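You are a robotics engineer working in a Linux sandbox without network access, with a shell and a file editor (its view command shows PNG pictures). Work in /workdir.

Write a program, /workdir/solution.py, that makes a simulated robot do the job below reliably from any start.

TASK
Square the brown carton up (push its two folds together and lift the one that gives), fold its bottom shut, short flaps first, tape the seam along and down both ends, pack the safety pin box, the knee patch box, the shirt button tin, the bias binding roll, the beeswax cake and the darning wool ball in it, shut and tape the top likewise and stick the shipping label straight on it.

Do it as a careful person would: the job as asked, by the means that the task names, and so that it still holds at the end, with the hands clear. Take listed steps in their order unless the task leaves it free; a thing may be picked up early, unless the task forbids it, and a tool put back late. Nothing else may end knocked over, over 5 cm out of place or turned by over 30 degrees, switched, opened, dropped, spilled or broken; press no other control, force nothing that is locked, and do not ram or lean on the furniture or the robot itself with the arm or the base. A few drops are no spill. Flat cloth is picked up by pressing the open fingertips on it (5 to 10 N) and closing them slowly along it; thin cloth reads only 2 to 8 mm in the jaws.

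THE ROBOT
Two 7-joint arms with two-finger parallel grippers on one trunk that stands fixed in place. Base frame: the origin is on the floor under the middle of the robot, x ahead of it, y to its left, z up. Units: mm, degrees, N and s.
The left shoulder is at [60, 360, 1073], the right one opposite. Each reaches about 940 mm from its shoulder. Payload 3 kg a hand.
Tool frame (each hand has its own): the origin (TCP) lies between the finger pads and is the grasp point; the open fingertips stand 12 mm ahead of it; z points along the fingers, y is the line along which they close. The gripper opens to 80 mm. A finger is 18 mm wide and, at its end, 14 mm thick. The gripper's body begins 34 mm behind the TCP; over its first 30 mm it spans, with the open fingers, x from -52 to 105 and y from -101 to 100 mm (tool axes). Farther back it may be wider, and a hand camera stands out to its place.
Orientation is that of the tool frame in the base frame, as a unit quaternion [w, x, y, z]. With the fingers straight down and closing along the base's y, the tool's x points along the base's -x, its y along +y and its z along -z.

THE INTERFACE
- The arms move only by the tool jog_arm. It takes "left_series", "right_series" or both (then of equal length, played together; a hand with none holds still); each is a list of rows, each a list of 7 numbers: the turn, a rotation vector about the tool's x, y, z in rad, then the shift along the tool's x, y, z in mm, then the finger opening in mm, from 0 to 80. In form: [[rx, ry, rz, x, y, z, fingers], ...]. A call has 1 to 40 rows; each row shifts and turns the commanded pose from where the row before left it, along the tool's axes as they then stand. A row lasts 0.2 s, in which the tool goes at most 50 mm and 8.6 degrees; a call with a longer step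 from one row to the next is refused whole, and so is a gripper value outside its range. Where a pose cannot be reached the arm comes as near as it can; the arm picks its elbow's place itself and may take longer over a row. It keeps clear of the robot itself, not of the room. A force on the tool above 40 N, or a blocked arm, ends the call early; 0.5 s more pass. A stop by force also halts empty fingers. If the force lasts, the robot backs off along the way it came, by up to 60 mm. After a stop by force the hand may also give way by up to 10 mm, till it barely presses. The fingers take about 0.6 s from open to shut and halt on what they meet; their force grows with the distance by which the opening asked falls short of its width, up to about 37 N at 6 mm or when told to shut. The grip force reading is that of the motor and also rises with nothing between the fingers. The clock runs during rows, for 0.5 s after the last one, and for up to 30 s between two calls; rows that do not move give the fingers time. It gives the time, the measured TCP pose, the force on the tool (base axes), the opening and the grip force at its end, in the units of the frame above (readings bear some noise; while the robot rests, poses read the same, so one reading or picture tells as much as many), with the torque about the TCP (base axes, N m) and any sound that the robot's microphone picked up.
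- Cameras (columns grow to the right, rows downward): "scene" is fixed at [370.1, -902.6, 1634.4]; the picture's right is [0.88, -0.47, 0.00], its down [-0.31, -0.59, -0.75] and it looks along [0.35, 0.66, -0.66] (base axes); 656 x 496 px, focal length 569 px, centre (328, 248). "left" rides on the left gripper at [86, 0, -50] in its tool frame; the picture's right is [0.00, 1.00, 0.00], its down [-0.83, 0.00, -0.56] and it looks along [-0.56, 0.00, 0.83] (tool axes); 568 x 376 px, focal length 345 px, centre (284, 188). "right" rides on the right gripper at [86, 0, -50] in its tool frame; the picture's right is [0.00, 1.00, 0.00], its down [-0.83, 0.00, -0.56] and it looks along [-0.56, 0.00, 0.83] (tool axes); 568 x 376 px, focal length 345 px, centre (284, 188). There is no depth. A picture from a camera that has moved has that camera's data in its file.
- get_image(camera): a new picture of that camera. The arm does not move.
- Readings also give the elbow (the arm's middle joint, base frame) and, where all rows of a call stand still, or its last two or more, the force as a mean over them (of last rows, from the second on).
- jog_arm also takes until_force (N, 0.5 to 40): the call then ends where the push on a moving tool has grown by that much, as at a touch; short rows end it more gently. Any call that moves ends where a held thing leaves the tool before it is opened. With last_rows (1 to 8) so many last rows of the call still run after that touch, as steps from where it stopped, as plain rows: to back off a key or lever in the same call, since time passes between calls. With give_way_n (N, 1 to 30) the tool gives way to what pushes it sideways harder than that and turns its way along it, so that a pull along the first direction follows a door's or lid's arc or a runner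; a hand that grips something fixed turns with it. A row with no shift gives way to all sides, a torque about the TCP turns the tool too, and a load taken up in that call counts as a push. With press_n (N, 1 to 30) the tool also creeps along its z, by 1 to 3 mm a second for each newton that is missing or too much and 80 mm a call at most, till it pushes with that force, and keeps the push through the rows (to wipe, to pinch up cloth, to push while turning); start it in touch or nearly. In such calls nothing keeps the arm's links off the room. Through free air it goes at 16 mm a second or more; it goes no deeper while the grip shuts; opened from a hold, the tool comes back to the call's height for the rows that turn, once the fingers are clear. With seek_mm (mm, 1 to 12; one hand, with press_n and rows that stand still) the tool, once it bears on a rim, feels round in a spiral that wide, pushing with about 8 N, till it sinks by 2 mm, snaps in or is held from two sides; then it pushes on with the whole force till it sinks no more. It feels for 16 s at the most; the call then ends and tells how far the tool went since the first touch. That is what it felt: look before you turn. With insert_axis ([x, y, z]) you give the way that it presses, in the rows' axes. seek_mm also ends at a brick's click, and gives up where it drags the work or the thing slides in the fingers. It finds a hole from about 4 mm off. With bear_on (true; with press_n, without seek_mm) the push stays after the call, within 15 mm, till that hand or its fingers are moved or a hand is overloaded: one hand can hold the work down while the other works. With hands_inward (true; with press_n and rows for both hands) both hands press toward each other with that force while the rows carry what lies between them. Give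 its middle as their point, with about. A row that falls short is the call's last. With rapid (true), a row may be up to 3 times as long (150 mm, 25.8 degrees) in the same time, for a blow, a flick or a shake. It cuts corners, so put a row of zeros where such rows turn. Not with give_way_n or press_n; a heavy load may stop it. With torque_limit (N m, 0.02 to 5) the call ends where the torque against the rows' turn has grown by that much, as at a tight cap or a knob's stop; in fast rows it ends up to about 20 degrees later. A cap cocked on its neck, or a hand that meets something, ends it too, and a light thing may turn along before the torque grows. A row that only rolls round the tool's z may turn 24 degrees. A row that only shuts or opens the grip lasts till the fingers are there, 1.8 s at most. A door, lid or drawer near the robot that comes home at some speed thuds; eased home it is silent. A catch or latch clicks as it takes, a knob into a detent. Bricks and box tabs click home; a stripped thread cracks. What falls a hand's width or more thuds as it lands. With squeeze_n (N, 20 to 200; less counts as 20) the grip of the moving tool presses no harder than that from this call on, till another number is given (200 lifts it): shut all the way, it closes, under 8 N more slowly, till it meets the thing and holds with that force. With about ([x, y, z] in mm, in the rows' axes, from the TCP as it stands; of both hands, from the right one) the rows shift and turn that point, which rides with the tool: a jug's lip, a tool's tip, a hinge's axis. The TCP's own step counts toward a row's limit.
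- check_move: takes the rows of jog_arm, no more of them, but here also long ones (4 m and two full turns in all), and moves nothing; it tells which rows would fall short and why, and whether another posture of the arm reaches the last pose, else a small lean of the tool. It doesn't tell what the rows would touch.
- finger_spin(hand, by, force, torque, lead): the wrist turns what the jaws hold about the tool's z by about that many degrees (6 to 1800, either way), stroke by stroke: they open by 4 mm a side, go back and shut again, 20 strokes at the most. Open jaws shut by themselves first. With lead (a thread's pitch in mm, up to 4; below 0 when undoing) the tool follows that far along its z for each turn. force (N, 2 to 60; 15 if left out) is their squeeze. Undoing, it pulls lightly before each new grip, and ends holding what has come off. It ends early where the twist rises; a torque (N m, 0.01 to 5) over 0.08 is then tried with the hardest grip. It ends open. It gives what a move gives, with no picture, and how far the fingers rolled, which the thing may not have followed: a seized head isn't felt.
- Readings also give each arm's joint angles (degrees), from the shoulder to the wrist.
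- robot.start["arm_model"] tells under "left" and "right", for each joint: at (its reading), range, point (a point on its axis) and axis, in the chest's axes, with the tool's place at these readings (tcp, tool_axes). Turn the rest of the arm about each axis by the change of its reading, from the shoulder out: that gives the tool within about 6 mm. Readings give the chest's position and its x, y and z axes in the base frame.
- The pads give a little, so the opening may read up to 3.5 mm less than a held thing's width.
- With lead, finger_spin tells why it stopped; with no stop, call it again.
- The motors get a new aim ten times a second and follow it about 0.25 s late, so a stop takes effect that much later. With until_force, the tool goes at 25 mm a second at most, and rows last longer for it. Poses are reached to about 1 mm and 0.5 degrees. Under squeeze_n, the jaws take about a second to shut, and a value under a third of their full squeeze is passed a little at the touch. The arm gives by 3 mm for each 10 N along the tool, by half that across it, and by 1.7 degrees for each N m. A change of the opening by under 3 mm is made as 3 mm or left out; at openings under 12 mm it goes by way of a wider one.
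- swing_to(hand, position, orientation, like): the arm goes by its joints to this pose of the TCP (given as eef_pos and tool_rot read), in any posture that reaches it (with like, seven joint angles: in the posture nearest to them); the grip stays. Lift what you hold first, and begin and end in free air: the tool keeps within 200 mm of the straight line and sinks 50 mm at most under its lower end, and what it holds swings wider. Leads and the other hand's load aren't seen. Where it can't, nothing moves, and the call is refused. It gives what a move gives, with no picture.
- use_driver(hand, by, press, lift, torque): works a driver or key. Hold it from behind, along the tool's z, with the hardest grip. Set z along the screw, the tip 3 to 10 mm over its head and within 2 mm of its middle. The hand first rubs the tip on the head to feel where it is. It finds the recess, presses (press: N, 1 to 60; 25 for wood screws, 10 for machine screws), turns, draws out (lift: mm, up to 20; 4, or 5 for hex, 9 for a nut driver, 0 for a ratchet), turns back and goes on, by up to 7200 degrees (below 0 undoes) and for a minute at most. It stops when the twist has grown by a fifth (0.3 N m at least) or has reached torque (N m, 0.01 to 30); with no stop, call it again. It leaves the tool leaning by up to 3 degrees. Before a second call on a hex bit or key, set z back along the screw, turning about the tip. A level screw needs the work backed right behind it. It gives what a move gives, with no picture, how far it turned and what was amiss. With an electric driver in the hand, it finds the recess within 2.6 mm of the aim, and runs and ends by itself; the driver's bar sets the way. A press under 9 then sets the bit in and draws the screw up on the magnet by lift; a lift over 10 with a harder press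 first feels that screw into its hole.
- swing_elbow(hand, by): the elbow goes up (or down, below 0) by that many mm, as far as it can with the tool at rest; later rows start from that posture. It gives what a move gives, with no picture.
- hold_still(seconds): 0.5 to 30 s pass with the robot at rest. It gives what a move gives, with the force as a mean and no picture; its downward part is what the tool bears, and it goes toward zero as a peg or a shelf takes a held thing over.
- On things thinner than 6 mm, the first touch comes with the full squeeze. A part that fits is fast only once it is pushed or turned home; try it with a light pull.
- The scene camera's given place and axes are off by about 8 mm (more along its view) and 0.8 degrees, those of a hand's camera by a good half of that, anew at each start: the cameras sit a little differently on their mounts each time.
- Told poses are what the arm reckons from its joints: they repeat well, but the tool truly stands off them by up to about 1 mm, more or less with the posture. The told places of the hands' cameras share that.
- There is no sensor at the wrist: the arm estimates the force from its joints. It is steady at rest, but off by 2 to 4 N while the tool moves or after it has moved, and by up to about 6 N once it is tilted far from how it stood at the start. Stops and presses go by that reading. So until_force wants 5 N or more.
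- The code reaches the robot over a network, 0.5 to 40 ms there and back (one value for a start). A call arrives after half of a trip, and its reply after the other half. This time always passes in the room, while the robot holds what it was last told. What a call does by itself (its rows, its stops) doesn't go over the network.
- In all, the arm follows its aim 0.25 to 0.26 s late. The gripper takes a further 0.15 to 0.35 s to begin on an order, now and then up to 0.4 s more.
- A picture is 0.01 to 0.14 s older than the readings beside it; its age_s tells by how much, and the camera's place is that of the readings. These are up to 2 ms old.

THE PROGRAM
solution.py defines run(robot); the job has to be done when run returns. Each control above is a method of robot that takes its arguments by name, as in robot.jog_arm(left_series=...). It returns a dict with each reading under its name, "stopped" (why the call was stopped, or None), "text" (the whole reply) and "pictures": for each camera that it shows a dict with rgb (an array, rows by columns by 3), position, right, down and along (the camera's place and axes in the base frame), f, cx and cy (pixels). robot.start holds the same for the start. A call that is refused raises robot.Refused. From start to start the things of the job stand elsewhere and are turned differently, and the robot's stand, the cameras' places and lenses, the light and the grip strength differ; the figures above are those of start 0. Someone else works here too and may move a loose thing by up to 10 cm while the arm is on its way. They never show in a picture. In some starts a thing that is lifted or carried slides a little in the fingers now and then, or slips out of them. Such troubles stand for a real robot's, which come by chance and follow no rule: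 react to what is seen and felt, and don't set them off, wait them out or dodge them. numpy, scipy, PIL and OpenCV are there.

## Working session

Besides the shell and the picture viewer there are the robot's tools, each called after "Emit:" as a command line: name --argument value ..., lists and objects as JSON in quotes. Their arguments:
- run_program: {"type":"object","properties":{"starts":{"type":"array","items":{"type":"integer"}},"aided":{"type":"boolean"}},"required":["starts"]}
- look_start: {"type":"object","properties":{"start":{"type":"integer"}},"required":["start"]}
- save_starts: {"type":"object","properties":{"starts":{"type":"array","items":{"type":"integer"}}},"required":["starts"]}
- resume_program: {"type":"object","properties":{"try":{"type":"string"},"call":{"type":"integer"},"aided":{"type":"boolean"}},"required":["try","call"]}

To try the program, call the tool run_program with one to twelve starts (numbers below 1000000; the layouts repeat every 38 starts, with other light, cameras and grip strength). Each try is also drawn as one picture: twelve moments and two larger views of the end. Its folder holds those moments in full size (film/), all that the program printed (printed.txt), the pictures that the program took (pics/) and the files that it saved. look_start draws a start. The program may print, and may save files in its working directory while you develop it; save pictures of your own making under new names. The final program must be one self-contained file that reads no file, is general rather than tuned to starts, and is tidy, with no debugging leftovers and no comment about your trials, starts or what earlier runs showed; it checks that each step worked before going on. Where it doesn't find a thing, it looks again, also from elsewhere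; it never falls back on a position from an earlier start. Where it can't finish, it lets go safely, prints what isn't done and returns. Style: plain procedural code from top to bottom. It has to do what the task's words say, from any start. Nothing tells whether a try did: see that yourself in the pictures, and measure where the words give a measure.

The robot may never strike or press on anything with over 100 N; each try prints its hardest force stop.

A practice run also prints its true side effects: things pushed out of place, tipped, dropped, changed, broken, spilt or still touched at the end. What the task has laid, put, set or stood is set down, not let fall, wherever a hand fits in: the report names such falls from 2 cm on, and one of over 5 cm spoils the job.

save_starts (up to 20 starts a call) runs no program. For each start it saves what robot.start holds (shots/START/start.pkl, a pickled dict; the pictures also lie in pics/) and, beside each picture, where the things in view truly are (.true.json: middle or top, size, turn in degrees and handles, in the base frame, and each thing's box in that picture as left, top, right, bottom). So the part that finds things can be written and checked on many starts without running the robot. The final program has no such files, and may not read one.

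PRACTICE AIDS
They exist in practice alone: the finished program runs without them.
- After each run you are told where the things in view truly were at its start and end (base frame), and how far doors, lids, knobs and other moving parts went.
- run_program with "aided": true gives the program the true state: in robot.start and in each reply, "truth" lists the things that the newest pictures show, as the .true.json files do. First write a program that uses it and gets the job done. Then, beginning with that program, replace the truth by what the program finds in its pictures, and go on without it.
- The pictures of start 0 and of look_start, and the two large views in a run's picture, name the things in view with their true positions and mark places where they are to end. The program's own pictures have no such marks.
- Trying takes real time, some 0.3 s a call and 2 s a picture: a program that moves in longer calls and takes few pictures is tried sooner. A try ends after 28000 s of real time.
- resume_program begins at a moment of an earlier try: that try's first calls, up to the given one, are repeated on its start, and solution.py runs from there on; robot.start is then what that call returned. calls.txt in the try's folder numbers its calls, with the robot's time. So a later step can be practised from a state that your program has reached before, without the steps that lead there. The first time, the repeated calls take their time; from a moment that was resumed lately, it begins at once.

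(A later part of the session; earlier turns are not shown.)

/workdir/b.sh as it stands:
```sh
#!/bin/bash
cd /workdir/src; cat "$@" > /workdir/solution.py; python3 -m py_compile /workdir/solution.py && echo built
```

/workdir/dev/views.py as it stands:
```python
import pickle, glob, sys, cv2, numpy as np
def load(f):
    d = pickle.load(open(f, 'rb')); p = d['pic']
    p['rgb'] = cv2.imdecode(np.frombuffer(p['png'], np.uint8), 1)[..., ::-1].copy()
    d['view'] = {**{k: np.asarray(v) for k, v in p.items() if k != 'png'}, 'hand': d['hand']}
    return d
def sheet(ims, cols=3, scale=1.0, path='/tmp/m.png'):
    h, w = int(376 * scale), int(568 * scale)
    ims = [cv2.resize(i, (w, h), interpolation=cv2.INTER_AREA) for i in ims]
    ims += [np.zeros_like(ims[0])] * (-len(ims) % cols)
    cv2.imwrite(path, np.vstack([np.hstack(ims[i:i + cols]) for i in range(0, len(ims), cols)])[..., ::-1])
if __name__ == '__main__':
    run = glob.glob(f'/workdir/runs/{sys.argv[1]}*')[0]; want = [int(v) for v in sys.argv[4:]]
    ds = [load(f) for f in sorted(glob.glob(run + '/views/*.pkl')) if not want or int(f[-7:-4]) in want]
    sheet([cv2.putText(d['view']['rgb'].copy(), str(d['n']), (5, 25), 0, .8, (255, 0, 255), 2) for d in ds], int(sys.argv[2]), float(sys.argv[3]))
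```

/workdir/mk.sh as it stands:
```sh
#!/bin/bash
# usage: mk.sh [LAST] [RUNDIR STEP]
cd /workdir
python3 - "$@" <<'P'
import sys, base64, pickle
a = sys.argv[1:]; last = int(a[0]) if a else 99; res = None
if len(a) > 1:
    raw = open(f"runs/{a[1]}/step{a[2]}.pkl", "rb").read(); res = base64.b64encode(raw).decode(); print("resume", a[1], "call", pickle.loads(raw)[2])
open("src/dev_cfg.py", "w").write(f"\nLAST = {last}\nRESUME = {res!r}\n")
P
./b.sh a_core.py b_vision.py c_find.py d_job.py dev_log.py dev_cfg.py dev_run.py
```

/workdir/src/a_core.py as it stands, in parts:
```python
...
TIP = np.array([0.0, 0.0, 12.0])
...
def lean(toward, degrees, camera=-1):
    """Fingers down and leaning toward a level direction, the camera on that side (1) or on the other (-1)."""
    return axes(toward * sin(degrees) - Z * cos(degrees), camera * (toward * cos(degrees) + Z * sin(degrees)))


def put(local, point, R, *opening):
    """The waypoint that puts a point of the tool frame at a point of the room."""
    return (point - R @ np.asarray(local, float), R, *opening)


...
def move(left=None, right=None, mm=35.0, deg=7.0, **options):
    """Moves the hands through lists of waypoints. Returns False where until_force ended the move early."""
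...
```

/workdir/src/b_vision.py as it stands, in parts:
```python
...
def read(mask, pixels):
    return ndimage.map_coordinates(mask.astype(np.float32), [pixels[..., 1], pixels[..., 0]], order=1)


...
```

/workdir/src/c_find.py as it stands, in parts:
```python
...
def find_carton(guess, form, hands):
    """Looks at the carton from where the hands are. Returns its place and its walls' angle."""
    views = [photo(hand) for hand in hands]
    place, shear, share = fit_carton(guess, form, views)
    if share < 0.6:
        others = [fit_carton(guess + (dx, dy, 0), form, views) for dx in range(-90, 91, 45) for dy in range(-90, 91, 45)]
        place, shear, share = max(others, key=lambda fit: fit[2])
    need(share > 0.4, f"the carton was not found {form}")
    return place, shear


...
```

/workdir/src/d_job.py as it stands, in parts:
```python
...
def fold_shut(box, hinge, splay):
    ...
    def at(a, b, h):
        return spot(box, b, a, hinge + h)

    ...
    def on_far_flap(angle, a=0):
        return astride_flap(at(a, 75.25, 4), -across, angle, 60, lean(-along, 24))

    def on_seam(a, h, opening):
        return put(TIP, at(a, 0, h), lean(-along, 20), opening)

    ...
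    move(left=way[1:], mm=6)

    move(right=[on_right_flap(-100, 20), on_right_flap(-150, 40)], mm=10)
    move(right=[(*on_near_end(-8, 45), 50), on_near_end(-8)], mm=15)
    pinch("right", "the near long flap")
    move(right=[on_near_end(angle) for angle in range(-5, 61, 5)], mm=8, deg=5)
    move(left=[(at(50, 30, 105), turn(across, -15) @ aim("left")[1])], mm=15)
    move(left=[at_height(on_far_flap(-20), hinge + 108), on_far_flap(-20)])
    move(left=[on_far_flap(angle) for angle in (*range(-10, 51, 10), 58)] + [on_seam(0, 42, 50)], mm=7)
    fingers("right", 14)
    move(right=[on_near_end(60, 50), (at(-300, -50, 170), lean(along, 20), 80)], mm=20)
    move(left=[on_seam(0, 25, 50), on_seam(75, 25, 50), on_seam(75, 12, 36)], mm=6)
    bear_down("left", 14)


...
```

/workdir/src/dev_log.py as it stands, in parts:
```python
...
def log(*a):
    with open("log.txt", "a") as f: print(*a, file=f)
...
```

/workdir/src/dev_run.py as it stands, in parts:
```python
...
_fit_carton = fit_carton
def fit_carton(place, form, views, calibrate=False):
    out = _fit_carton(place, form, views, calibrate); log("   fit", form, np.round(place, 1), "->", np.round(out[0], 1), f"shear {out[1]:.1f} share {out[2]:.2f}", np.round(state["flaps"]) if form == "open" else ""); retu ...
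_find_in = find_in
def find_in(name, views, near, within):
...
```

```bash
cd /workdir; cat > lg.sh <<'E'
#!/bin/bash
# usage: lg.sh [k] [width] [first call] [last call]
cd /workdir; d=$(ls -d runs/* | sort -V | tail -${1:-1} | head -1); echo $d $(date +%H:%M)
awk -v a=${3:-0} -v b=${4:-99999} '{ if (match($0, /^\[[0-9]+\]/)) n = substr($0, 2, RLENGTH - 2) + 0; if (n >= a && n <= b) print }' $d/log.txt | sed 's/ jog t=/ /; s/ swi t=/ SW /' | cut -c1-${2:-200}; tail -3 $d/printed.txt
E
./lg.sh 1 180 80
```

```text
runs/070_start8 02:33
[80] pinch:708 168 |r 542,-113,1103.9 F=3.1,2.4,0.2 g=3.2 C[539, -19, 1001]/-84/90 FBF=-7 LBF=85 RBF=86 
[81] fold_shut:823 173 |r 598,-109,1077.5 F=1.1,2.5,1.6 g=3.5 C[542, -19, 1003]/-86/91 FBF=59 
[82] fold_shut:824 175 |l 646,40,1148.1 F=1.2,2.0,-0.1 g=80.0 C[542, -19, 1003]/-86/91 FBF=59 
[83] fold_shut:825 179 |l 683,-7,1115.5 F=-1.0,0.9,1.5 g=80.0 C[542, -19, 1003]/-86/91 FBF=59 
[84] fold_shut:826 184 |l 621,-6,1099.9 F=3.3,4.2,3.9 g=51.0 C[536, -23, 1002]/-83/90 BBFk=49 FBF=60 
[85] fold_shut:827 185 |l 620,-6,1100.1 F=0.9,3.9,4.6 g=51.0 |r 598,-109,1077.9 F=1.3,0.9,-0.2 g=14.5 C[535, -23, 1001]/-83/90 BBFk=48 FBF=59 
[86] fold_shut:828 188 |l 620,-7,1100.3 F=1.0,3.0,4.6 g=51.0 |r 592,-314,1214.1 F=0.9,-0.3,-1.7 g=80.0 C[534, -24, 1001]/-83/90 BBFk=48 FBF=59 
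[87] fold_shut:829 193 |l 614,67,1075.0 F=0.4,-0.2,11.8 g=35.8 C[526, 49, 1001]/-83/90 BBFk=75 FBF=80 
[88] bear_down:788 194 |l 614,67,1073.9 F=-0.1,0.3,11.4 g=35.8 C[526, 49, 1001]/-83/90 BBFk=76 FBF=82 
[89] bear_down:788 194 |l 613,67,1072.6 F=0.4,-0.6,11.0 g=35.8 C[526, 49, 1001]/-83/90 BBFk=78 FBF=83 
[90] bear_down:788 195 |l 614,67,1071.9 F=0.1,0.4,10.9 g=35.8 C[526, 49, 1001]/-83/90 BBFk=79 FBF=83 
[91] bear_down:788 196 |l 614,67,1070.9 F=1.1,-0.4,10.6 g=35.8 C[526, 49, 1001]/-83/90 BBFk=80 FBF=84 
[92] bear_down:788 196 |l 614,67,1070.0 F=-0.6,1.1,11.0 g=35.5 C[527, 49, 1001]/-83/90 BBFk=81 FBF=85 
[93] bear_down:788 197 |l 614,67,1068.9 F=0.8,0.3,10.2 g=35.8 C[527, 49, 1001]/-83/90 BBFk=83 FBF=86 
[94] bear_down:788 198 |l 614,67,1067.4 F=-0.7,1.4,10.4 g=35.5 C[527, 49, 1001]/-83/90 BBFk=84 FBF=87 
[95] bear_down:788 198 |l 614,67,1066.2 F=0.7,0.5,9.3 g=35.8 C[527, 49, 1001]/-83/90 BBFk=86 
[96] bear_down:788 199 |l 614,67,1064.8 F=-0.8,1.9,9.5 g=35.5 C[527, 49, 1001]/-83/90 
[97] bear_down:788 200 |l 614,67,1064.0 F=-0.9,2.0,9.4 g=35.5 C[527, 49, 1001]/-83/90 
[98] bear_down:788 201 |l 614,67,1063.2 F=-1.1,2.2,11.0 g=35.5 C[527, 49, 1001]/-83/90 
[99] bear_down:788 201 |l 614,67,1063.2 F=1.0,0.5,11.7 g=35.5 C[527, 49, 1001]/-83/90 
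[100] bear_down:788 202 |l 614,67,1063.0 F=-1.0,2.0,13.1 g=35.5 C[527, 49, 1001]/-83/90 
[101] look_at_carton:591 SW 205 |l 614,67,1062.8 F=0.3,2.1,11.9 g=35.5 |r 486,-169,1253.7 F=-0.2,0.3,-2.1 g=80.0 q=22,-22,0,117,5,76,-28 C[527, 49, 1001]/-83/90 
[102] find_carton:578 photo right C[527, 49, 1001]/-83/90 
   fit bottom up [619.2 -10.7   4.2] -> [629.9  53.7 -20.8] shear 94.4 share 0.52 
   fit bottom up [ 529.2 -100.7    4.2] -> [ 529.2 -100.7    4.2] shear 90.0 share 0.00 
   fit bottom up [529.2 -55.7   4.2] -> [529.2 -55.7   4.2] shear 90.0 share 0.00 
   fit bottom up [529.2 -10.7   4.2] -> [523.1  -1.3   3.5] shear 90.7 share 0.23 
   fit bottom up [529.2  34.3   4.2] -> [605.3  60.6   6.9] shear 87.9 share 0.99 
   fit bottom up [529.2  79.3   4.2] -> [605.4  61.    6.8] shear 87.8 share 0.99 
   fit bottom up [ 574.2 -100.7    4.2] -> [618.6 -99.4   2.5] shear 90.0 share 0.17 
   fit bottom up [574.2 -55.7   4.2] -> [617.5 -52.2   4.6] shear 90.0 share 0.23 
   fit bottom up [574.2 -10.7   4.2] -> [605.5  60.2   6.8] shear 88.1 share 0.98 
   fit bottom up [574.2  34.3   4.2] -> [605.4  60.5   6.9] shear 87.9 share 0.98 
   fit bottom up [574.2  79.3   4.2] -> [605.6  61.    6.8] shear 87.8 share 1.00 
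   fit bottom up [ 619.2 -100.7    4.2] -> [ 622.6 -100.3    5.4] shear 90.0 share 0.15 
   fit bottom up [619.2 -55.7   4.2] -> [618.3 -55.8   5.5] shear 90.0 share 0.22 
   fit bottom up [619.2 -10.7   4.2] -> [629.9  53.7 -20.8] shear 94.4 share 0.52 
   fit bottom up [619.2  34.3   4.2] -> [605.7  60.7   6.8] shear 88.0 share 0.99 
   fit bottom up [619.2  79.3   4.2] -> [605.7  61.    6.8] shear 87.9 share 0.99 
   fit bottom up [ 664.2 -100.7    4.2] -> [ 628.4 -106.1    8.8] shear 90.0 share 0.18 
   fit bottom up [664.2 -55.7   4.2] -> [619.7 -60.6   6.1] shear 90.0 share 0.20 
   fit bottom up [664.2 -10.7   4.2] -> [6.172e+02 5.310e+01 3.000e-01] shear 93.9 share 0.85 
   fit bottom up [664.2  34.3   4.2] -> [613.7  55.7   2.2] shear 91.9 share 0.90 
   fit bottom up [664.2  79.3   4.2] -> [610.5  58.2   3.9] shear 90.2 share 0.99 
   fit bottom up [ 709.2 -100.7    4.2] -> [ 709.2 -100.7    4.2] shear 90.0 share 0.00 
   fit bottom up [709.2 -55.7   4.2] -> [709.2 -55.7   4.2] shear 90.0 share 0.00 
   fit bottom up [709.2 -10.7   4.2] -> [709.2 -10.7   4.2] shear 90.0 share 0.00 
   fit bottom up [709.2  34.3   4.2] -> [ 6.193e+02  5.290e+01 -6.000e-01] shear 94.5 share 0.84 
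   fit bottom up [709.2  79.3   4.2] -> [692.1  84.1  29.1] shear 93.4 share 0.40 
==== 3 taping the bottom call 102 cpu 11 [605.6  61.    6.8]
[103] take_gun:920 SW 212 |l 614,67,1062.8 F=0.3,1.9,12.5 g=35.5 |r 687,-359,1113.6 F=-0.1,0.1,-0.6 g=80.0 q=1,13,-1,96,0,72,-6 C[528, 49, 1001]/-83/90 
[104] find_again:513 photo right C[528, 49, 1001]/-83/90 
   find tape gun [ 729.5 -337.     6.2] [0.9, 0.54, 0.41] true ([729.0, -338.0, 909.0], 7.0)
[105] take_gun:922 214 |l 614,67,1062.8 F=0.1,1.7,12.1 g=35.5 |r 686,-359,993.9 F=-1.2,-1.1,-1.4 g=50.0 C[527, 49, 1001]/-83/90 
[106] take_gun:923 216 |l 614,67,1062.8 F=-0.3,1.8,12.5 g=35.5 |r 686,-360,922.8 F=1.8,0.7,-0.7 g=50.0 C[528, 49, 1001]/-83/90 
[107] take_gun:924 217 |l 614,67,1062.8 F=-0.1,1.9,12.3 g=35.5 |r 686,-360,923.0 F=0.8,-0.6,-0.8 g=22.0 C[528, 49, 1001]/-83/90 
[108] take_gun:927 220 |l 614,67,1062.8 F=-0.7,2.3,12.5 g=35.5 |r 686,-360,1143.3 F=0.2,0.0,-6.3 g=22.0 C[528, 49, 1001]/-83/90 
[109] tape_seam:950 227 |l 614,67,1062.8 F=0.3,0.6,12.2 g=35.5 |r 614,-138,1276.2 F=0.5,0.1,-7.0 g=22.0 C[528, 49, 1001]/-83/90 
[110] tape_seam:951 229 |l 614,67,1062.8 F=-0.2,1.6,12.6 g=35.5 |r 610,-105,1188.2 F=0.4,0.0,-6.2 g=22.0 C[528, 49, 1001]/-83/90 
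[111] tape_seam:952 230 |l 614,67,1062.8 F=0.0,1.3,12.4 g=35.5 |r 608,-84,1187.9 F=1.0,-2.6,-6.5 g=22.0 C[528, 49, 1001]/-83/90 
[112] tape_seam:953 231 |l 614,67,1062.8 F=-0.2,1.8,12.5 g=35.5 |r 608,-77,1188.2 F=1.7,-4.9,-7.8 g=22.2 C[528, 49, 1001]/-83/90 
[113] tape_seam:954 235 |l 614,67,1062.8 F=0.4,1.7,12.3 g=35.5 |r 605,-66,1249.6 F=0.9,0.2,-4.2 g=22.0 <right hand out of reach, approached as far as the arm can: row 17 (row 17: t
TROUBLE a pose was out of reach ['tape_bottom:1104', 'tape_seam:954']
[114] run:1228 photo scene C[528, 49, 1001]/-83/90 
[115] run:1228 photo left C[528, 49, 1001]/-83/90 
[116] run:1228 photo right C[528, 49, 1001]/-83/90 
TROUBLE in taping the bottom a pose was out of reach
```

```bash
cd /workdir; grep "^\[113\]" runs/070_start8/log.txt; python3 - <<'E'
import pickle
v=pickle.load(open('runs/070_start8/views/116.pkl','rb')); r=v['reading']; print(r['right_joint angles'], r['left_joint angles'], r['right_elbow'])
E
```

```text
[113] tape_seam:954 jog t=235 |l 614,67,1062.8 F=0.4,1.7,12.3 g=35.5 |r 605,-66,1249.6 F=0.9,0.2,-4.2 g=22.0 <right hand out of reach, approached as far as the arm can: row 17 (row 17: the arm would meet the other arm; short by 5.0 mm and 1.0 degrees)> <heard: rip, rip, rip> C[528, 49, 1001]/-83/90 Traceback (most recent call last):
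  File "<stdin>", line 2, in <module>
KeyError: 'right_joint angles'
```

```bash
cd /workdir; python3 - <<'E'
p='src/d_job.py'; s=open(p).read()
s=s.replace("""    def on_seam(a, h, opening):
        return put(TIP, at(a, 0, h), lean(-along, 20), opening)""","""    def on_seam(h, opening):
        return put(TIP, at(70, -7, h), lean(-along, 20), opening)""")
s=s.replace("""(*range(-10, 51, 10), 58)] + [on_seam(0, 42, 50)], mm=7)""","""(*range(-10, 51, 10), 60)] + [on_far_flap(60, 70), on_seam(41, 52)], mm=7)""")
s=s.replace("""    move(left=[on_seam(0, 25, 50), on_seam(75, 25, 50), on_seam(75, 12, 36)], mm=6)
""","""    move(left=[on_seam(18, 40), on_seam(4, 36)], mm=4)
""")
open(p,'w').write(s)
p='src/c_find.py'; s=open(p).read()
s=s.replace("""    if share < 0.6:
        others""","""    if share < 0.8:
        others""")
s=s.replace("""        place, shear, share = max(others, key=lambda fit: fit[2])
""","""        place, shear, share = fit_carton(max(others, key=lambda fit: fit[2])[0], form, views)
""")
open(p,'w').write(s)
p='src/dev_run.py'; s=open(p).read()
s=s.replace("""    out = _fit_carton(place, form, views, calibrate); log(""","""    import sys
    out = _fit_carton(place, form, views, calibrate)
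    if sys._getframe(1).f_code.co_name != "<listcomp>": log(""").replace(""" if form == "open" else ""); return out""",""" if form == "open" else "")
    return out""")
open(p,'w').write(s)
E
python3 --version; ./mk.sh 99 070_start8 2
```

```text
Python 3.13.15
resume 070_start8 call 61
built
```

```bash
cd /workdir; sed -i 's/if sys._getframe(1).f_code.co_name != "<listcomp>": log/if "dx" not in sys._getframe(1).f_locals: log/' src/dev_run.py; ./mk.sh 99 070_start8 2
```

```text
resume 070_start8 call 61
built
```

Emit:
resume_program --try "070_start8" --call 61 --aided true

```text
start 8: the program ran to its end; ended at 276 s after 68 calls; force stops 0; side effects: kit gun is still touched; picture: runs/071_start8/film.png
truly, at the start (base frame, mm): brown carton middle [655.0, 56.0, 882.0], turned -54.0 degrees; safety pin box middle [681.0, 374.0, 896.0], turned -27.0 degrees; brown carton inside top [623.0, 33.0, 958.0], turned -54.0 degrees; knee patch box middle [760.0, 327.0, 898.0], turned -35.0 degrees; shirt button tin middle [839.0, 280.0, 897.0], turned -27.0 degrees; bias binding roll middle [728.0, 453.0, 899.0], turned -35.0 degrees; beeswax cake middle [807.0, 406.0, 896.0], turned -27.0 degrees; darning wool ball middle [886.0, 359.0, 901.0], turned -35.0 degrees; shipping label middle [669.0, -505.0, 955.0], turned -89.0 degrees; brown carton back bottom flap middle [675.0, -115.0, 891.0], turned to 0.0 degrees (shut 90.0, open 0.0); brown carton front bottom flap middle [587.0, 7.0, 882.0], turned to 0.0 degrees (shut 90.0, open 0.0); brown carton left bottom flap middle [570.0, 37.0, 888.0], turned to 0.0 degrees (shut 90.0, open 0.0); brown carton back wall middle [743.0, -65.0, 891.0], turned to 178.0 degrees (shut 90.0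, open 0.0); brown carton left wall middle [635.0, 84.0, 888.0], turned to 2.0 degrees (shut 90.0, open 0.0); teal tape gun middle [729.0, -338.0, 909.0], turned 7.0 degrees; brown carton back top flap middle [811.0, -16.0, 891.0], turned to 0.0 degrees (shut 90.0, open 0.0)
truly, at the end (base frame, mm): brown carton middle [537.0, -43.0, 1001.0], turned -80.0 degrees; safety pin box middle [681.0, 374.0, 896.0], turned -27.0 degrees; brown carton inside top [613.0, -31.0, 1041.0], turned -80.0 degrees; knee patch box middle [760.0, 327.0, 898.0], turned -35.0 degrees; shirt button tin middle [839.0, 280.0, 897.0], turned -27.0 degrees; bias binding roll middle [728.0, 453.0, 899.0], turned -35.0 degrees; beeswax cake middle [807.0, 406.0, 896.0], turned -27.0 degrees; darning wool ball middle [886.0, 359.0, 901.0], turned -35.0 degrees; shipping label middle [669.0, -505.0, 955.0], turned -89.0 degrees; teal tape gun middle [589.0, 109.0, 1145.0], turned -80.0 degrees; brown carton front bottom flap middle [575.0, -37.0, 1047.0], turned to 90.3 degrees (shut 90.0, open 0.0); brown carton back bottom flap middle [651.0, -23.0, 1047.0], turned to 90.3 degrees (shut 90.0, open 0.0); brown carton back wall middle [688.0, -17.0, 1001.0], turned to 89.8 degrees (shut 90.0, open 0.0); brown carton right bottom flap middle [625.0, -103.0, 1043.0], turned to 90.0 degrees (shut 90.0, open 0.0); brown carton front top flap middle [538.0, -43.0, 918.0], turned to 0.9 degrees (shut 90.0, open 0.0); brown carton right wall middle [632.0, -140.0, 1001.0], turned to 90.2 degrees (shut 90.0, open 0.0)
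truly, parts that move: brown carton back bottom flap turns from 90 (shut) to 0 (open) degrees: 0 at the start, -10.9 to 90.3 on the way, 90.3 at the end; brown carton front bottom flap turns from 90 (shut) to 0 (open) degrees: 0 at the start, -7.2 to 90.3 on the way, 90.3 at the end; brown carton left bottom flap turns from 90 (shut) to 0 (open) degrees: 0 at the start, 0 to 90 on the way, 90 at the end; brown carton back wall turns from 90 (shut) to 0 (open) degrees: 178 at the start, 89.5 to 178 on the way, 89.8 at the end; brown carton left wall turns from 90 (shut) to 0 (open) degrees: 2 at the start, 2 to 90.5 on the way, 90.2 at the end; brown carton back top flap turns from 90 (shut) to 0 (open) degrees: 0 at the start, -0.9 to 0 on the way, -0.6 at the end; brown carton front top flap turns from 90 (shut) to 0 (open) degrees: 0 at the start, 0 to 2.4 on the way, 0.9 at the end; brown carton left top flap turns from 90 (shut) to 0 (open) degrees: 0 at the start, -1.4 to 0 on the way, -1.3 at the end
TROUBLE in taping the bottom the tape was not cut
```

```bash
cd /workdir; ./lg.sh 1 200 83
```

```text
runs/071_start8 02:38
[83] fold_shut:825 179 |l 683,-8,1115.3 F=0.9,1.9,1.3 g=80.0 C[542, -19, 1003]/-86/91 FBF=59 
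[84] fold_shut:826 186 |l 607,62,1097.9 F=2.7,3.8,3.0 g=53.0 C[534, -24, 1002]/-81/90 BBFk=50 FBF=60 
[85] fold_shut:827 187 |r 599,-110,1077.7 F=1.7,1.9,0.5 g=14.5 C[534, -25, 1002]/-81/90 BBFk=50 FBF=60 
[86] fold_shut:828 192 |r 593,-314,1213.6 F=0.0,1.1,-1.7 g=80.0 C[534, -25, 1002]/-81/90 BBFk=50 FBF=60 
[87] fold_shut:829 194 |l 607,61,1065.0 F=1.3,1.9,11.0 g=35.0 C[533, -25, 1001]/-80/90 
[88] bear_down:788 195 |l 607,61,1064.2 F=0.7,3.1,11.1 g=35.0 C[533, -25, 1001]/-80/90 
[89] bear_down:788 196 |l 607,61,1063.3 F=2.3,1.9,10.8 g=35.0 C[533, -25, 1001]/-80/90 
[90] bear_down:788 196 |l 607,62,1063.2 F=0.5,1.5,12.4 g=35.0 C[533, -25, 1001]/-80/90 
[91] bear_down:788 197 |l 607,62,1063.2 F=2.3,2.0,13.8 g=35.0 C[533, -25, 1001]/-80/90 
[92] look_at_carton:591 SW 200 |l 607,61,1063.0 F=2.0,2.2,13.5 g=35.0 |r 487,-169,1252.9 F=0.4,-0.7,-0.1 g=80.0 q=22,-22,1,117,5,76,-29 C[533, -25, 1001]/-80/90 
[93] find_carton:578 photo right C[533, -25, 1001]/-80/90 
   fit bottom up [619.1 -10.9   4.2] -> [610.1 -10.1   9.6] shear 89.8 share 0.99 
==== 3 taping the bottom call 93 cpu 2 [610.1 -10.1   9.6]
[94] take_gun:920 SW 202 |l 607,61,1062.9 F=1.6,2.5,13.3 g=35.0 |r 687,-359,1114.2 F=0.8,0.7,-1.8 g=80.0 q=1,12,-1,96,0,72,-6 C[533, -25, 1001]/-80/90 
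[95] find_again:513 photo right C[533, -25, 1001]/-80/90 
   find tape gun [ 729.4 -337.     6.2] [0.89, 0.53, 0.43] true ([729.0, -338.0, 909.0], 7.0)
[96] take_gun:922 205 |l 607,61,1062.9 F=1.7,2.3,13.2 g=35.0 |r 687,-360,993.9 F=1.0,0.7,-1.9 g=50.0 C[533, -25, 1001]/-80/90 
[97] take_gun:923 206 |l 607,61,1062.9 F=0.1,3.4,14.3 g=35.0 |r 687,-360,923.3 F=0.4,-1.7,-1.2 g=50.0 C[533, -25, 1001]/-80/90 
[98] take_gun:924 208 |l 607,61,1062.9 F=1.5,2.4,13.2 g=35.0 |r 686,-360,923.0 F=-0.1,-1.6,-1.0 g=22.0 C[533, -25, 1001]/-80/90 
[99] take_gun:927 210 |l 607,61,1062.9 F=0.5,2.8,13.5 g=35.0 |r 686,-360,1144.2 F=0.9,-0.3,-6.1 g=22.0 C[533, -25, 1001]/-80/90 
[100] tape_seam:950 218 |l 607,62,1062.9 F=2.1,2.7,11.9 g=35.0 |r 629,-209,1276.2 F=1.0,1.3,-6.1 g=22.0 C[533, -25, 1001]/-80/90 
[101] tape_seam:951 220 |l 607,62,1062.9 F=1.6,2.7,13.1 g=35.0 |r 623,-175,1188.2 F=0.7,1.7,-5.7 g=22.0 C[533, -25, 1001]/-80/90 
[102] tape_seam:952 221 |l 607,62,1062.9 F=1.4,3.3,12.7 g=35.0 |r 620,-154,1188.4 F=1.6,-1.0,-5.7 g=22.0 C[533, -25, 1001]/-80/90 
[103] tape_seam:953 222 |l 607,62,1062.9 F=0.5,4.5,13.2 g=35.0 |r 619,-148,1187.8 F=2.1,-5.2,-4.9 g=22.0 C[533, -25, 1002]/-80/90 
[104] tape_seam:954 228 |l 607,62,1062.9 F=1.5,3.1,12.0 g=35.0 |r 608,-90,1250.1 F=1.0,-1.0,-0.2 g=22.0 <heard: rip, rip, rip, rip> C[533, -25, 1001]/-80/90 
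[105] tape_seam:960 229 |l 606,62,1095.6 F=1.0,2.1,-0.8 g=35.8 C[533, -25, 1001]/-80/90 
[106] tape_seam:961 232 |l 560,500,1278.3 F=0.4,1.6,0.1 g=35.8 C[533, -25, 1001]/-80/90 
[107] tape_seam:962 SW 236 |l 560,500,1278.6 F=0.4,1.0,0.2 g=35.8 q=24,-26,-34,118,-11,60,-6 C[533, -25, 1001]/-80/90 
[108] tape_seam:963 243 |r 556,219,1191.3 F=0.6,0.4,0.8 g=22.0 <heard: rip, rip, rip, rip, rip, rip> C[533, -24, 1002]/-80/90 
[109] tape_seam:966 246 |r 546,278,1091.2 F=0.5,2.7,-0.1 g=22.0 C[533, -25, 1001]/-80/90 
[110] tape_seam:967 250 |l 599,3,1079.6 F=0.5,0.9,-1.2 g=19.8 C[533, -25, 1001]/-80/90 
[111] tape_seam:968 252 |l 598,4,1060.9 F=0.4,1.1,0.0 g=19.8 C[533, -25, 1001]/-80/90 
[112] bear_down:788 252 |l 598,4,1060.9 F=-0.2,1.6,5.9 g=19.8 C[533, -25, 1001]/-80/90 
[113] bear_down:788 253 |l 599,4,1060.8 F=-0.5,2.0,9.3 g=19.8 C[533, -25, 1001]/-80/90 
[114] bear_down:788 254 |l 599,4,1060.8 F=-1.1,2.4,12.6 g=19.8 C[533, -25, 1001]/-80/90 
[115] tape_seam:970 257 |l 600,3,1060.9 F=0.8,1.3,12.1 g=19.8 |r 542,291,1083.4 F=-0.8,6.4,-6.2 g=22.0 <heard: rip> C[534, -25, 1001]/-80/90 
[116] tape_seam:971 259 |l 600,3,1060.9 F=1.2,0.6,12.8 g=19.8 |r 547,268,1090.1 F=0.4,4.0,-6.6 g=22.0 <heard: rip> C[534, -26, 1001]/-80/90 
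[117] tape_seam:973 260 |l 600,3,1060.9 F=1.3,0.6,12.6 g=19.8 |r 547,270,1089.9 F=0.8,1.7,-6.2 g=22.0 C[534, -26, 1001]/-80/90 
[118] tape_seam:974 261 |l 598,3,1079.6 F=0.1,1.2,-1.4 g=19.8 |r 547,270,1089.8 F=0.9,1.6,-6.4 g=22.0 C[533, -26, 1001]/-80/90 
[119] tape_seam:975 266 |l 560,501,1277.5 F=-1.1,1.2,-1.5 g=19.8 |r 547,270,1090.1 F=1.5,2.3,-6.2 g=22.0 C[533, -26, 1001]/-80/90 
[120] tape_seam:977 268 |r 552,240,1130.7 F=1.9,0.9,-7.2 g=22.0 C[533, -26, 1001]/-80/90 
[121] tape_seam:977 269 |r 555,225,1144.0 F=1.1,1.7,-6.4 g=22.0 C[533, -26, 1001]/-80/90 
[122] tape_seam:977 270 |r 557,209,1156.0 F=1.1,0.2,-6.6 g=22.0 C[533, -26, 1001]/-80/90 
[123] tape_seam:977 272 |r 560,192,1164.7 F=0.5,0.6,-7.4 g=22.0 C[533, -26, 1001]/-80/90 
[124] tape_seam:977 273 |r 564,174,1173.1 F=0.7,0.5,-6.6 g=22.0 C[534, -30, 1001]/-80/90 
[125] tape_seam:977 274 |r 567,155,1178.8 F=1.8,1.0,-6.7 g=22.0 C[536, -37, 1001]/-81/90 
[126] tape_seam:977 276 |r 570,136,1182.7 F=1.5,2.8,-6.4 g=22.0 C[537, -43, 1001]/-80/90 
TROUBLE the tape was not cut ['tape_bottom:1104', 'tape_seam:980']
[127] run:1228 photo scene C[537, -43, 1001]/-80/90 
[128] run:1228 photo left C[537, -43, 1001]/-80/90 
[129] run:1228 photo right C[537, -43, 1001]/-80/90 
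TROUBLE in taping the bottom the tape was not cut
```

```bash
cd /workdir; cat dev/e45.py | sed -n 5,27p; grep -l snap runs/*/log.txt; grep -B8 -A2 snap runs/062_start8/log.txt | grep "^\[" | cut -c1-200;  grep -B14 -A2 snap runs/061_start8/log.txt | grep "^\[" | cut -c1-200; python3 dev/views.py 071_start8 2 1 127,128,129
```

```text
    B = lambda a, b, h: C + e * a + l * b + Z * (h + 3.5)
    def G(a, h, beta): return at(B(a, 0, h), tool(l, e * cosd(beta) + Z * sind(beta)), vec(-185.5, -31.5, 14.5))
    move(right=[G(100, 25, 30)], deg=4); elbows(); log(swivel("right", joints("right")), swivel("left", joints("left")))
    set_elbow("right", 80, 20)
    move(right=[G(108, 11, 10)], deg=4); elbows()
    R = lean(l, 20, -1); R1 = lean(X, 25, -1)
    move(left=[(vec(580, 500, 1250), R1, 20)]); set_elbow("left", 15)
    move(left=[(vec(600, 300, 1250), R1), (vec(620, 60, 1220), R1), at(B(-80, 0, 120), R, (0, 0, 12)), at(B(-80, 0, 25), R, (0, 0, 12))]); elbows(); log(swivel("right", joints("right")), swivel("left", joints("left")))
    picture("scene")
    move(left=[at(B(-80, 0, -8), R, (-9, 0, 12))], mm=4, until_force=9); carton("anchored")
    move(right=[G(113.5 - 1 + 13 * sind(t), -1 + 12 * cosd(t), 20) for t in (0, 30, 60, 90)], mm=4); carton()
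    for a in (124, 122, 120): move(right=[G(a, -3, 20)])
    move(right=[G(a, -52, 20)], mm=4); shot("down"); elbows()
    for beta in (36, 42, 48, 54):
        move(right=[G(a, -52, beta)], deg=2)
        if "snap" in S["r"]["text"]: break
    picture("scene")
    move(right=[G(140, -52, 40), G(145, 0, 20)], mm=8); carton()
    move(left=[at(B(-80, 0, 120), R, (0, 0, 12)), (vec(620, 60, 1220), R1), (vec(600, 300, 1250), R1), (vec(580, 500, 1250), R1)])
    move(right=[G(140, 50, 20), G(0, 70, 45), G(-230, 60, 85)]); elbows()
    move(left=[(vec(690, 450, 1150), DOWN), view_pose(vec(700, 330, 1020), vec(640, 140, 950), Z)]); picture("left")
    set_elbow("right", -20); elbows()
    c = vec(732, -340, 0); gx = rot(Z, 7) @ X; gy = np.cross(Z, gx)
runs/025_start8/log.txt
runs/029_start8/log.txt
runs/031_start8/log.txt
runs/055_start8/log.txt
runs/056_start8/log.txt
runs/057_start8/log.txt
runs/061_start8/log.txt
runs/062_start8/log.txt
[280]  t=611 |l 631,-55,989.8 e=0.1/0.1 F=0.6,1.0,1.2 g=20.2 |r 620,309,1065.6 e=0.8/0.9 F=2.3,1.5,-7.0 g=22.0
[281]  t=614 |l 631,-55,989.8 e=0.1/0.1 F=0.6,1.1,0.8 g=20.2 |r 621,308,1016.4 e=1.0/0.4 F=1.5,1.9,-6.7 g=22.0
[283]  t=616 |l 631,-54,989.8 e=0.0/0.1 F=0.5,1.2,1.2 g=20.2 |r 621,276,1058.0 e=0.9/0.3 F=1.0,0.7,-6.8 g=22.0
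[284]  t=617 |l 631,-54,989.8 e=0.1/0.0 F=0.6,1.5,1.0 g=20.2 |r 621,262,1071.6 e=1.1/0.3 F=2.8,0.8,-7.0 g=22.0
[285]  t=618 |l 631,-54,989.8 e=0.1/0.1 F=0.7,1.2,0.2 g=20.2 |r 621,245,1082.5 e=0.6/0.5 F=1.2,1.2,-7.4 g=22.0
[286]  t=620 |l 631,-55,989.8 e=0.1/0.1 F=0.7,1.6,0.9 g=20.2 |r 621,229,1092.3 e=0.8/0.2 F=2.4,1.3,-6.6 g=22.0 <heard: snap>
[288]  t=623 |l 631,-54,989.8 e=0.1/0.1 F=0.7,1.4,0.3 g=20.2 |r 620,332,1068.8 e=1.2/0.1 F=2.5,1.1,-7.3 g=22.0
[265]  t=598 |l 691,306,1045.8 e=0.4/0.4 F=1.6,1.9,0.3 g=40.2 |r 622,252,1089.4 e=1.8/0.4 F=2.4,0.7,-6.9 g=22.0
[266]  t=600 |l 691,306,1045.8 e=0.4/0.4 F=1.5,1.9,0.1 g=40.2 |r 623,230,1098.1 e=1.5/0.3 F=3.4,0.3,-6.6 g=22.0
[267]  t=601 |l 691,306,1045.8 e=0.4/0.4 F=1.8,2.1,0.1 g=40.2 |r 623,211,1103.9 e=1.5/0.3 F=2.9,1.6,-7.8 g=22.0
[268]  t=602 |l 691,306,1045.8 e=0.4/0.4 F=1.7,2.1,0.0 g=40.2 |r 624,192,1107.9 e=2.0/0.2 F=1.8,3.5,-3.8 g=22.0
[269]  t=603 |l 691,306,1045.8 e=0.4/0.4 F=1.8,2.1,-0.1 g=40.2 |r 623,173,1109.2 e=1.4/0.3 F=1.8,3.2,-2.1 g=22.0
[270]  t=604 |l 691,306,1045.9 e=0.4/0.4 F=1.5,1.8,-0.1 g=40.2 |r 623,152,1107.7 e=0.7/0.1 F=1.6,2.9,-2.9 g=22.0
[272]  t=608 |l 691,306,1045.7 e=0.3/0.4 F=1.4,2.6,0.5 g=40.2 |r 624,180,1223.0 e=2.0/0.4 F=2.3,-0.9,-7.7 g=22.0 <heard: snap>
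[274] wait t=611 |l 691,306,1045.8 e=0.3/0.4 F=1.4,2.6,0.6 g=40.2 |r 624,180,1222.7 e=1.7/0.3 F=2.0,-0.7,-7.6 g=22.0
[276]  t=614 |l 691,306,1045.7 e=0.6/0.4 F=1.0,2.5,0.4 g=40.2 |r 626,9,1243.3 e=1.3/0.3 F=2.3,1.8,-6.7 g=22.0Traceback (most recent call last):
  File "/workdir/dev/views.py", line 13, in <module>
    run = glob.glob(f'/workdir/runs/{sys.argv[1]}*')[0]; want = [int(v) for v in sys.argv[4:]]
                                                                 ~~~^^^
ValueError: invalid literal for int() with base 10: '127,128,129'
```

View /workdir/runs/071_start8/film.png

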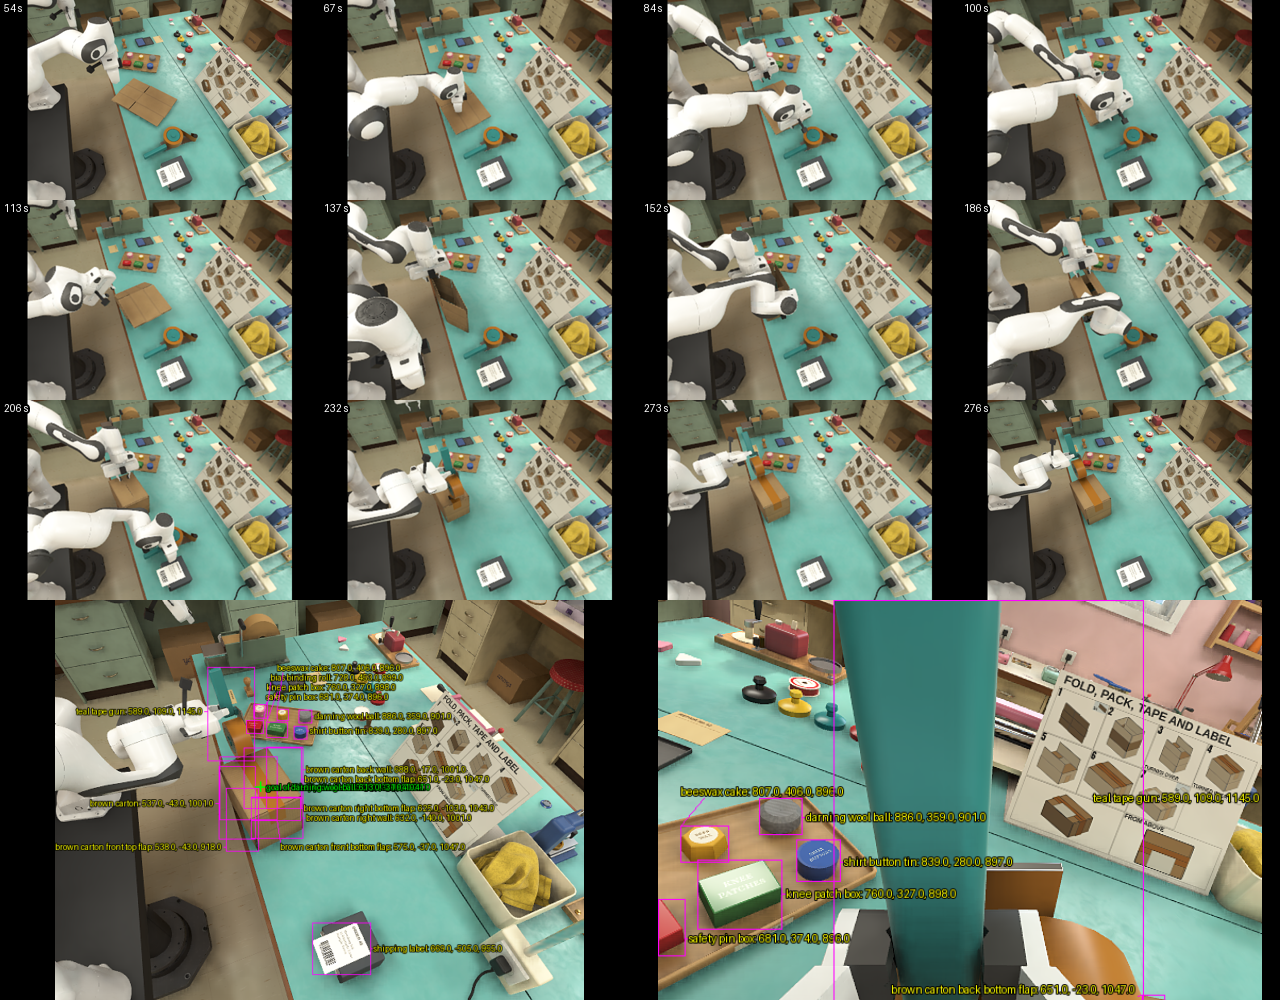

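```bash
cd /workdir; for r in 029 031; do echo == $r; grep -B16 -A3 snap runs/${r}_start8/log.txt | cut -c1-190 | grep -v elbows | tail -24; done; ls runs/031_start8; grep -l "029_start8\|030_start8\|028_start8" dev/e*.py
```

```text
== 029
   gun  [('teal tape gun', {'centre': [623.0, 261.0, 1132.0], 'yaw': -82.0, 'tilt': 90})]
[90]  t=174 |l 634,14,1061.6 e=1.8/0.3 F=-0.4,2.0,0.0 g=39.5 |r 603,338,1110.9 e=3.0/0.7 F=0.4,1.6,-5.2 g=22.0
   carton : [556.0, 7.0, 1001.0] yaw -87.0 tilt 90 BBFk=90 BWk=91 FBF=90 FTF=0 RBF=90 RW=89 
[91]  t=175 |l 634,14,1061.6 e=1.8/0.3 F=-0.4,1.8,-0.1 g=39.5 |r 603,329,1105.4 e=3.2/0.5 F=0.5,1.7,-7.2 g=22.0
   carton : [556.0, 7.0, 1001.0] yaw -87.0 tilt 90 BBFk=90 BWk=91 FBF=90 FTF=0 RBF=90 RW=89 
[92]  t=176 |l 634,14,1061.6 e=1.7/0.3 F=-0.5,1.8,-0.2 g=39.5 |r 604,322,1091.0 e=3.2/0.3 F=1.0,0.5,-7.1 g=22.0
   carton down: [556.0, 7.0, 1001.0] yaw -87.0 tilt 90 BBFk=90 BWk=91 FBF=90 FTF=0 RBF=90 RW=89 
   gun  [('teal tape gun', {'centre': [624.0, 261.0, 1087.0], 'yaw': -83.0, 'tilt': 91})]
[94]  t=178 |l 634,14,1061.7 e=1.8/0.3 F=-0.6,1.8,-0.1 g=39.8 |r 605,302,1120.5 e=3.1/0.6 F=1.2,1.8,-7.2 g=22.0
   carton 30: [556.0, 7.0, 1001.0] yaw -87.0 tilt 90 BBFk=90 BWk=91 FBF=90 FTF=0 RBF=90 RW=89 
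[95]  t=179 |l 634,14,1061.7 e=2.0/0.3 F=-0.4,2.0,0.0 g=39.5 |r 606,278,1145.4 e=3.6/0.4 F=0.2,1.2,-5.8 g=22.0
   carton 40: [556.0, 7.0, 1001.0] yaw -87.0 tilt 90 BBFk=90 BWk=91 FBF=90 FTF=0 RBF=90 RW=89 
[96]  t=182 |l 634,14,1061.7 e=1.9/0.3 F=-0.3,1.8,0.1 g=39.8 |r 603,329,1121.0 e=2.6/0.2 F=0.9,1.9,-6.0 g=22.0
   carton off: [556.0, 7.0, 1001.0] yaw -87.0 tilt 90 BBFk=89 BWk=91 FBF=90 FTF=0 RBF=90 RW=89 
   gun  [('teal tape gun', {'centre': [623.0, 270.0, 1106.0], 'yaw': -82.0, 'tilt': 92})]
[98]  t=184 |l 634,14,1061.7 e=1.9/0.3 F=-0.6,1.8,0.1 g=39.8 |r 602,354,1120.2 e=3.5/0.2 F=0.5,0.0,-5.6 g=22.0 <heard: snap>
[99]  t=185 |l 634,14,1061.6 e=1.8/0.3 F=-0.7,1.9,0.4 g=39.5 |r 601,369,1120.4 e=3.4/0.4 F=0.9,0.0,-5.8 g=22.0
[100]  t=186 |l 634,14,1061.6 e=1.8/0.3 F=-0.5,1.6,0.2 g=39.5 |r 601,370,1120.5 e=14.9/0.4 F=1.7,0.8,-6.7 g=22.0 <right hand out of reach, approached as far as the arm can: row 1 (row 1: the
   carton abort: [556.0, 7.0, 1001.0] yaw -87.0 tilt 90 BBFk=89 BWk=91 FBF=90 FTF=0 RBF=90 RW=89 
== 031
[93]  t=180 |l 634,13,1061.3 e=7.3/0.5 F=-1.1,3.2,10.9 g=39.5 |r 605,303,1173.2 e=3.7/0.8 F=0.5,3.6,-5.9 g=22.0
[94]  t=181 |l 634,13,1061.3 e=7.3/0.5 F=-1.0,2.9,10.8 g=39.5 |r 604,301,1173.1 e=4.1/0.9 F=0.2,5.3,-6.5 g=22.0
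[95]  t=182 |l 634,13,1061.3 e=7.3/0.6 F=-1.0,2.7,10.8 g=39.5 |r 604,300,1174.4 e=3.8/1.0 F=0.3,5.6,-6.7 g=22.2 <heard: rip>
[96]  t=182 |l 634,13,1061.3 e=7.3/0.6 F=-0.8,2.7,10.8 g=39.5 |r 605,298,1173.5 e=3.9/1.0 F=0.5,5.8,-6.7 g=22.5
[97]  t=183 |l 634,13,1061.3 e=7.3/0.6 F=-0.9,2.4,10.7 g=39.5 |r 604,296,1174.0 e=4.4/1.0 F=1.0,6.8,-6.5 g=22.8
[98]  t=184 |l 634,13,1061.3 e=7.3/0.6 F=-0.6,1.3,10.6 g=39.5 |r 604,294,1173.8 e=4.1/1.2 F=0.5,6.5,-6.3 g=23.0
[99]  t=184 |l 634,13,1061.3 e=7.3/0.6 F=-0.6,1.9,10.5 g=39.5 |r 605,292,1173.7 e=4.1/1.1 F=1.0,5.9,-6.4 g=23.2
[100]  t=185 |l 634,13,1061.3 e=7.3/0.6 F=-0.5,1.4,10.4 g=39.5 |r 604,290,1173.5 e=4.4/1.1 F=0.4,6.0,-5.8 g=23.5 <heard: rip>
a 107.5
[101]  t=187 |l 634,13,1061.3 e=7.3/0.6 F=-0.9,1.2,11.1 g=39.5 |r 604,290,1151.5 e=3.8/1.0 F=-0.4,5.4,-5.2 g=23.5 <heard: rip>
   carton : [557.0, 19.0, 1001.0] yaw -87.0 tilt 90 BBFk=90 BWk=91 FBF=90 FTF=0 RBF=90 RW=89 
[102]  t=189 |l 634,13,1061.3 e=7.3/0.6 F=-0.5,1.3,10.4 g=39.5 |r 604,289,1126.2 e=3.8/1.1 F=0.6,5.4,-5.7 g=23.5
   carton down: [556.0, 19.0, 1001.0] yaw -87.0 tilt 90 BBFk=90 BWk=91 FBF=90 FTF=0 RBF=90 RTF=1 RW=89 
   gun  [('teal tape gun', {'centre': [624.0, 232.0, 1104.0], 'yaw': -81.0, 'tilt': 92})]
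[104]  t=190 |l 634,13,1061.3 e=7.3/0.5 F=-0.5,1.5,10.4 g=39.5 |r 606,269,1146.7 e=2.9/0.8 F=0.6,5.3,-6.8 g=23.5
[105]  t=191 |l 634,12,1061.3 e=7.3/0.5 F=-0.6,1.2,10.3 g=39.5 |r 607,251,1163.5 e=2.8/0.6 F=1.0,5.6,-6.5 g=23.5 <heard: snap>
[106]  t=193 |l 634,13,1061.3 e=7.3/0.5 F=-0.4,0.8,10.3 g=39.5 |r 606,276,1162.3 e=2.8/0.4 F=1.8,0.3,-7.1 g=23.5
[107]  t=194 |l 634,13,1061.3 e=7.3/0.5 F=-0.6,1.0,10.4 g=39.5 |r 606,291,1162.6 e=2.5/0.5 F=0.6,0.3,-6.4 g=23.5
[108]  t=195 |l 634,13,1061.3 e=7.3/0.5 F=-0.4,1.0,10.3 g=39.5 |r 605,306,1162.2 e=2.9/0.5 F=0.0,0.1,-6.5 g=23.5
calls.txt
film
film.png
log.txt
pics
printed.txt
solution.py
states.pkl
dev/e24.py
```

```bash
cd /workdir; python3 - <<'E'
import pickle,cv2,numpy as np
v=pickle.load(open('runs/071_start8/views/095.pkl','rb')); im=cv2.imdecode(np.frombuffer(v['pic']['png'],np.uint8),1)
a=cv2.resize(im[60:320,200:420],None,fx=3,fy=3,interpolation=cv2.INTER_CUBIC)
im=cv2.imread('runs/071_start8/film/11_276s.png'); print(im.shape)
b=cv2.resize(im[90:350,120:340],None,fx=3,fy=3,interpolation=cv2.INTER_CUBIC)
cv2.imwrite('/tmp/m.png',np.hstack([a,b]))
E
```

```text
(400, 640, 3)
```

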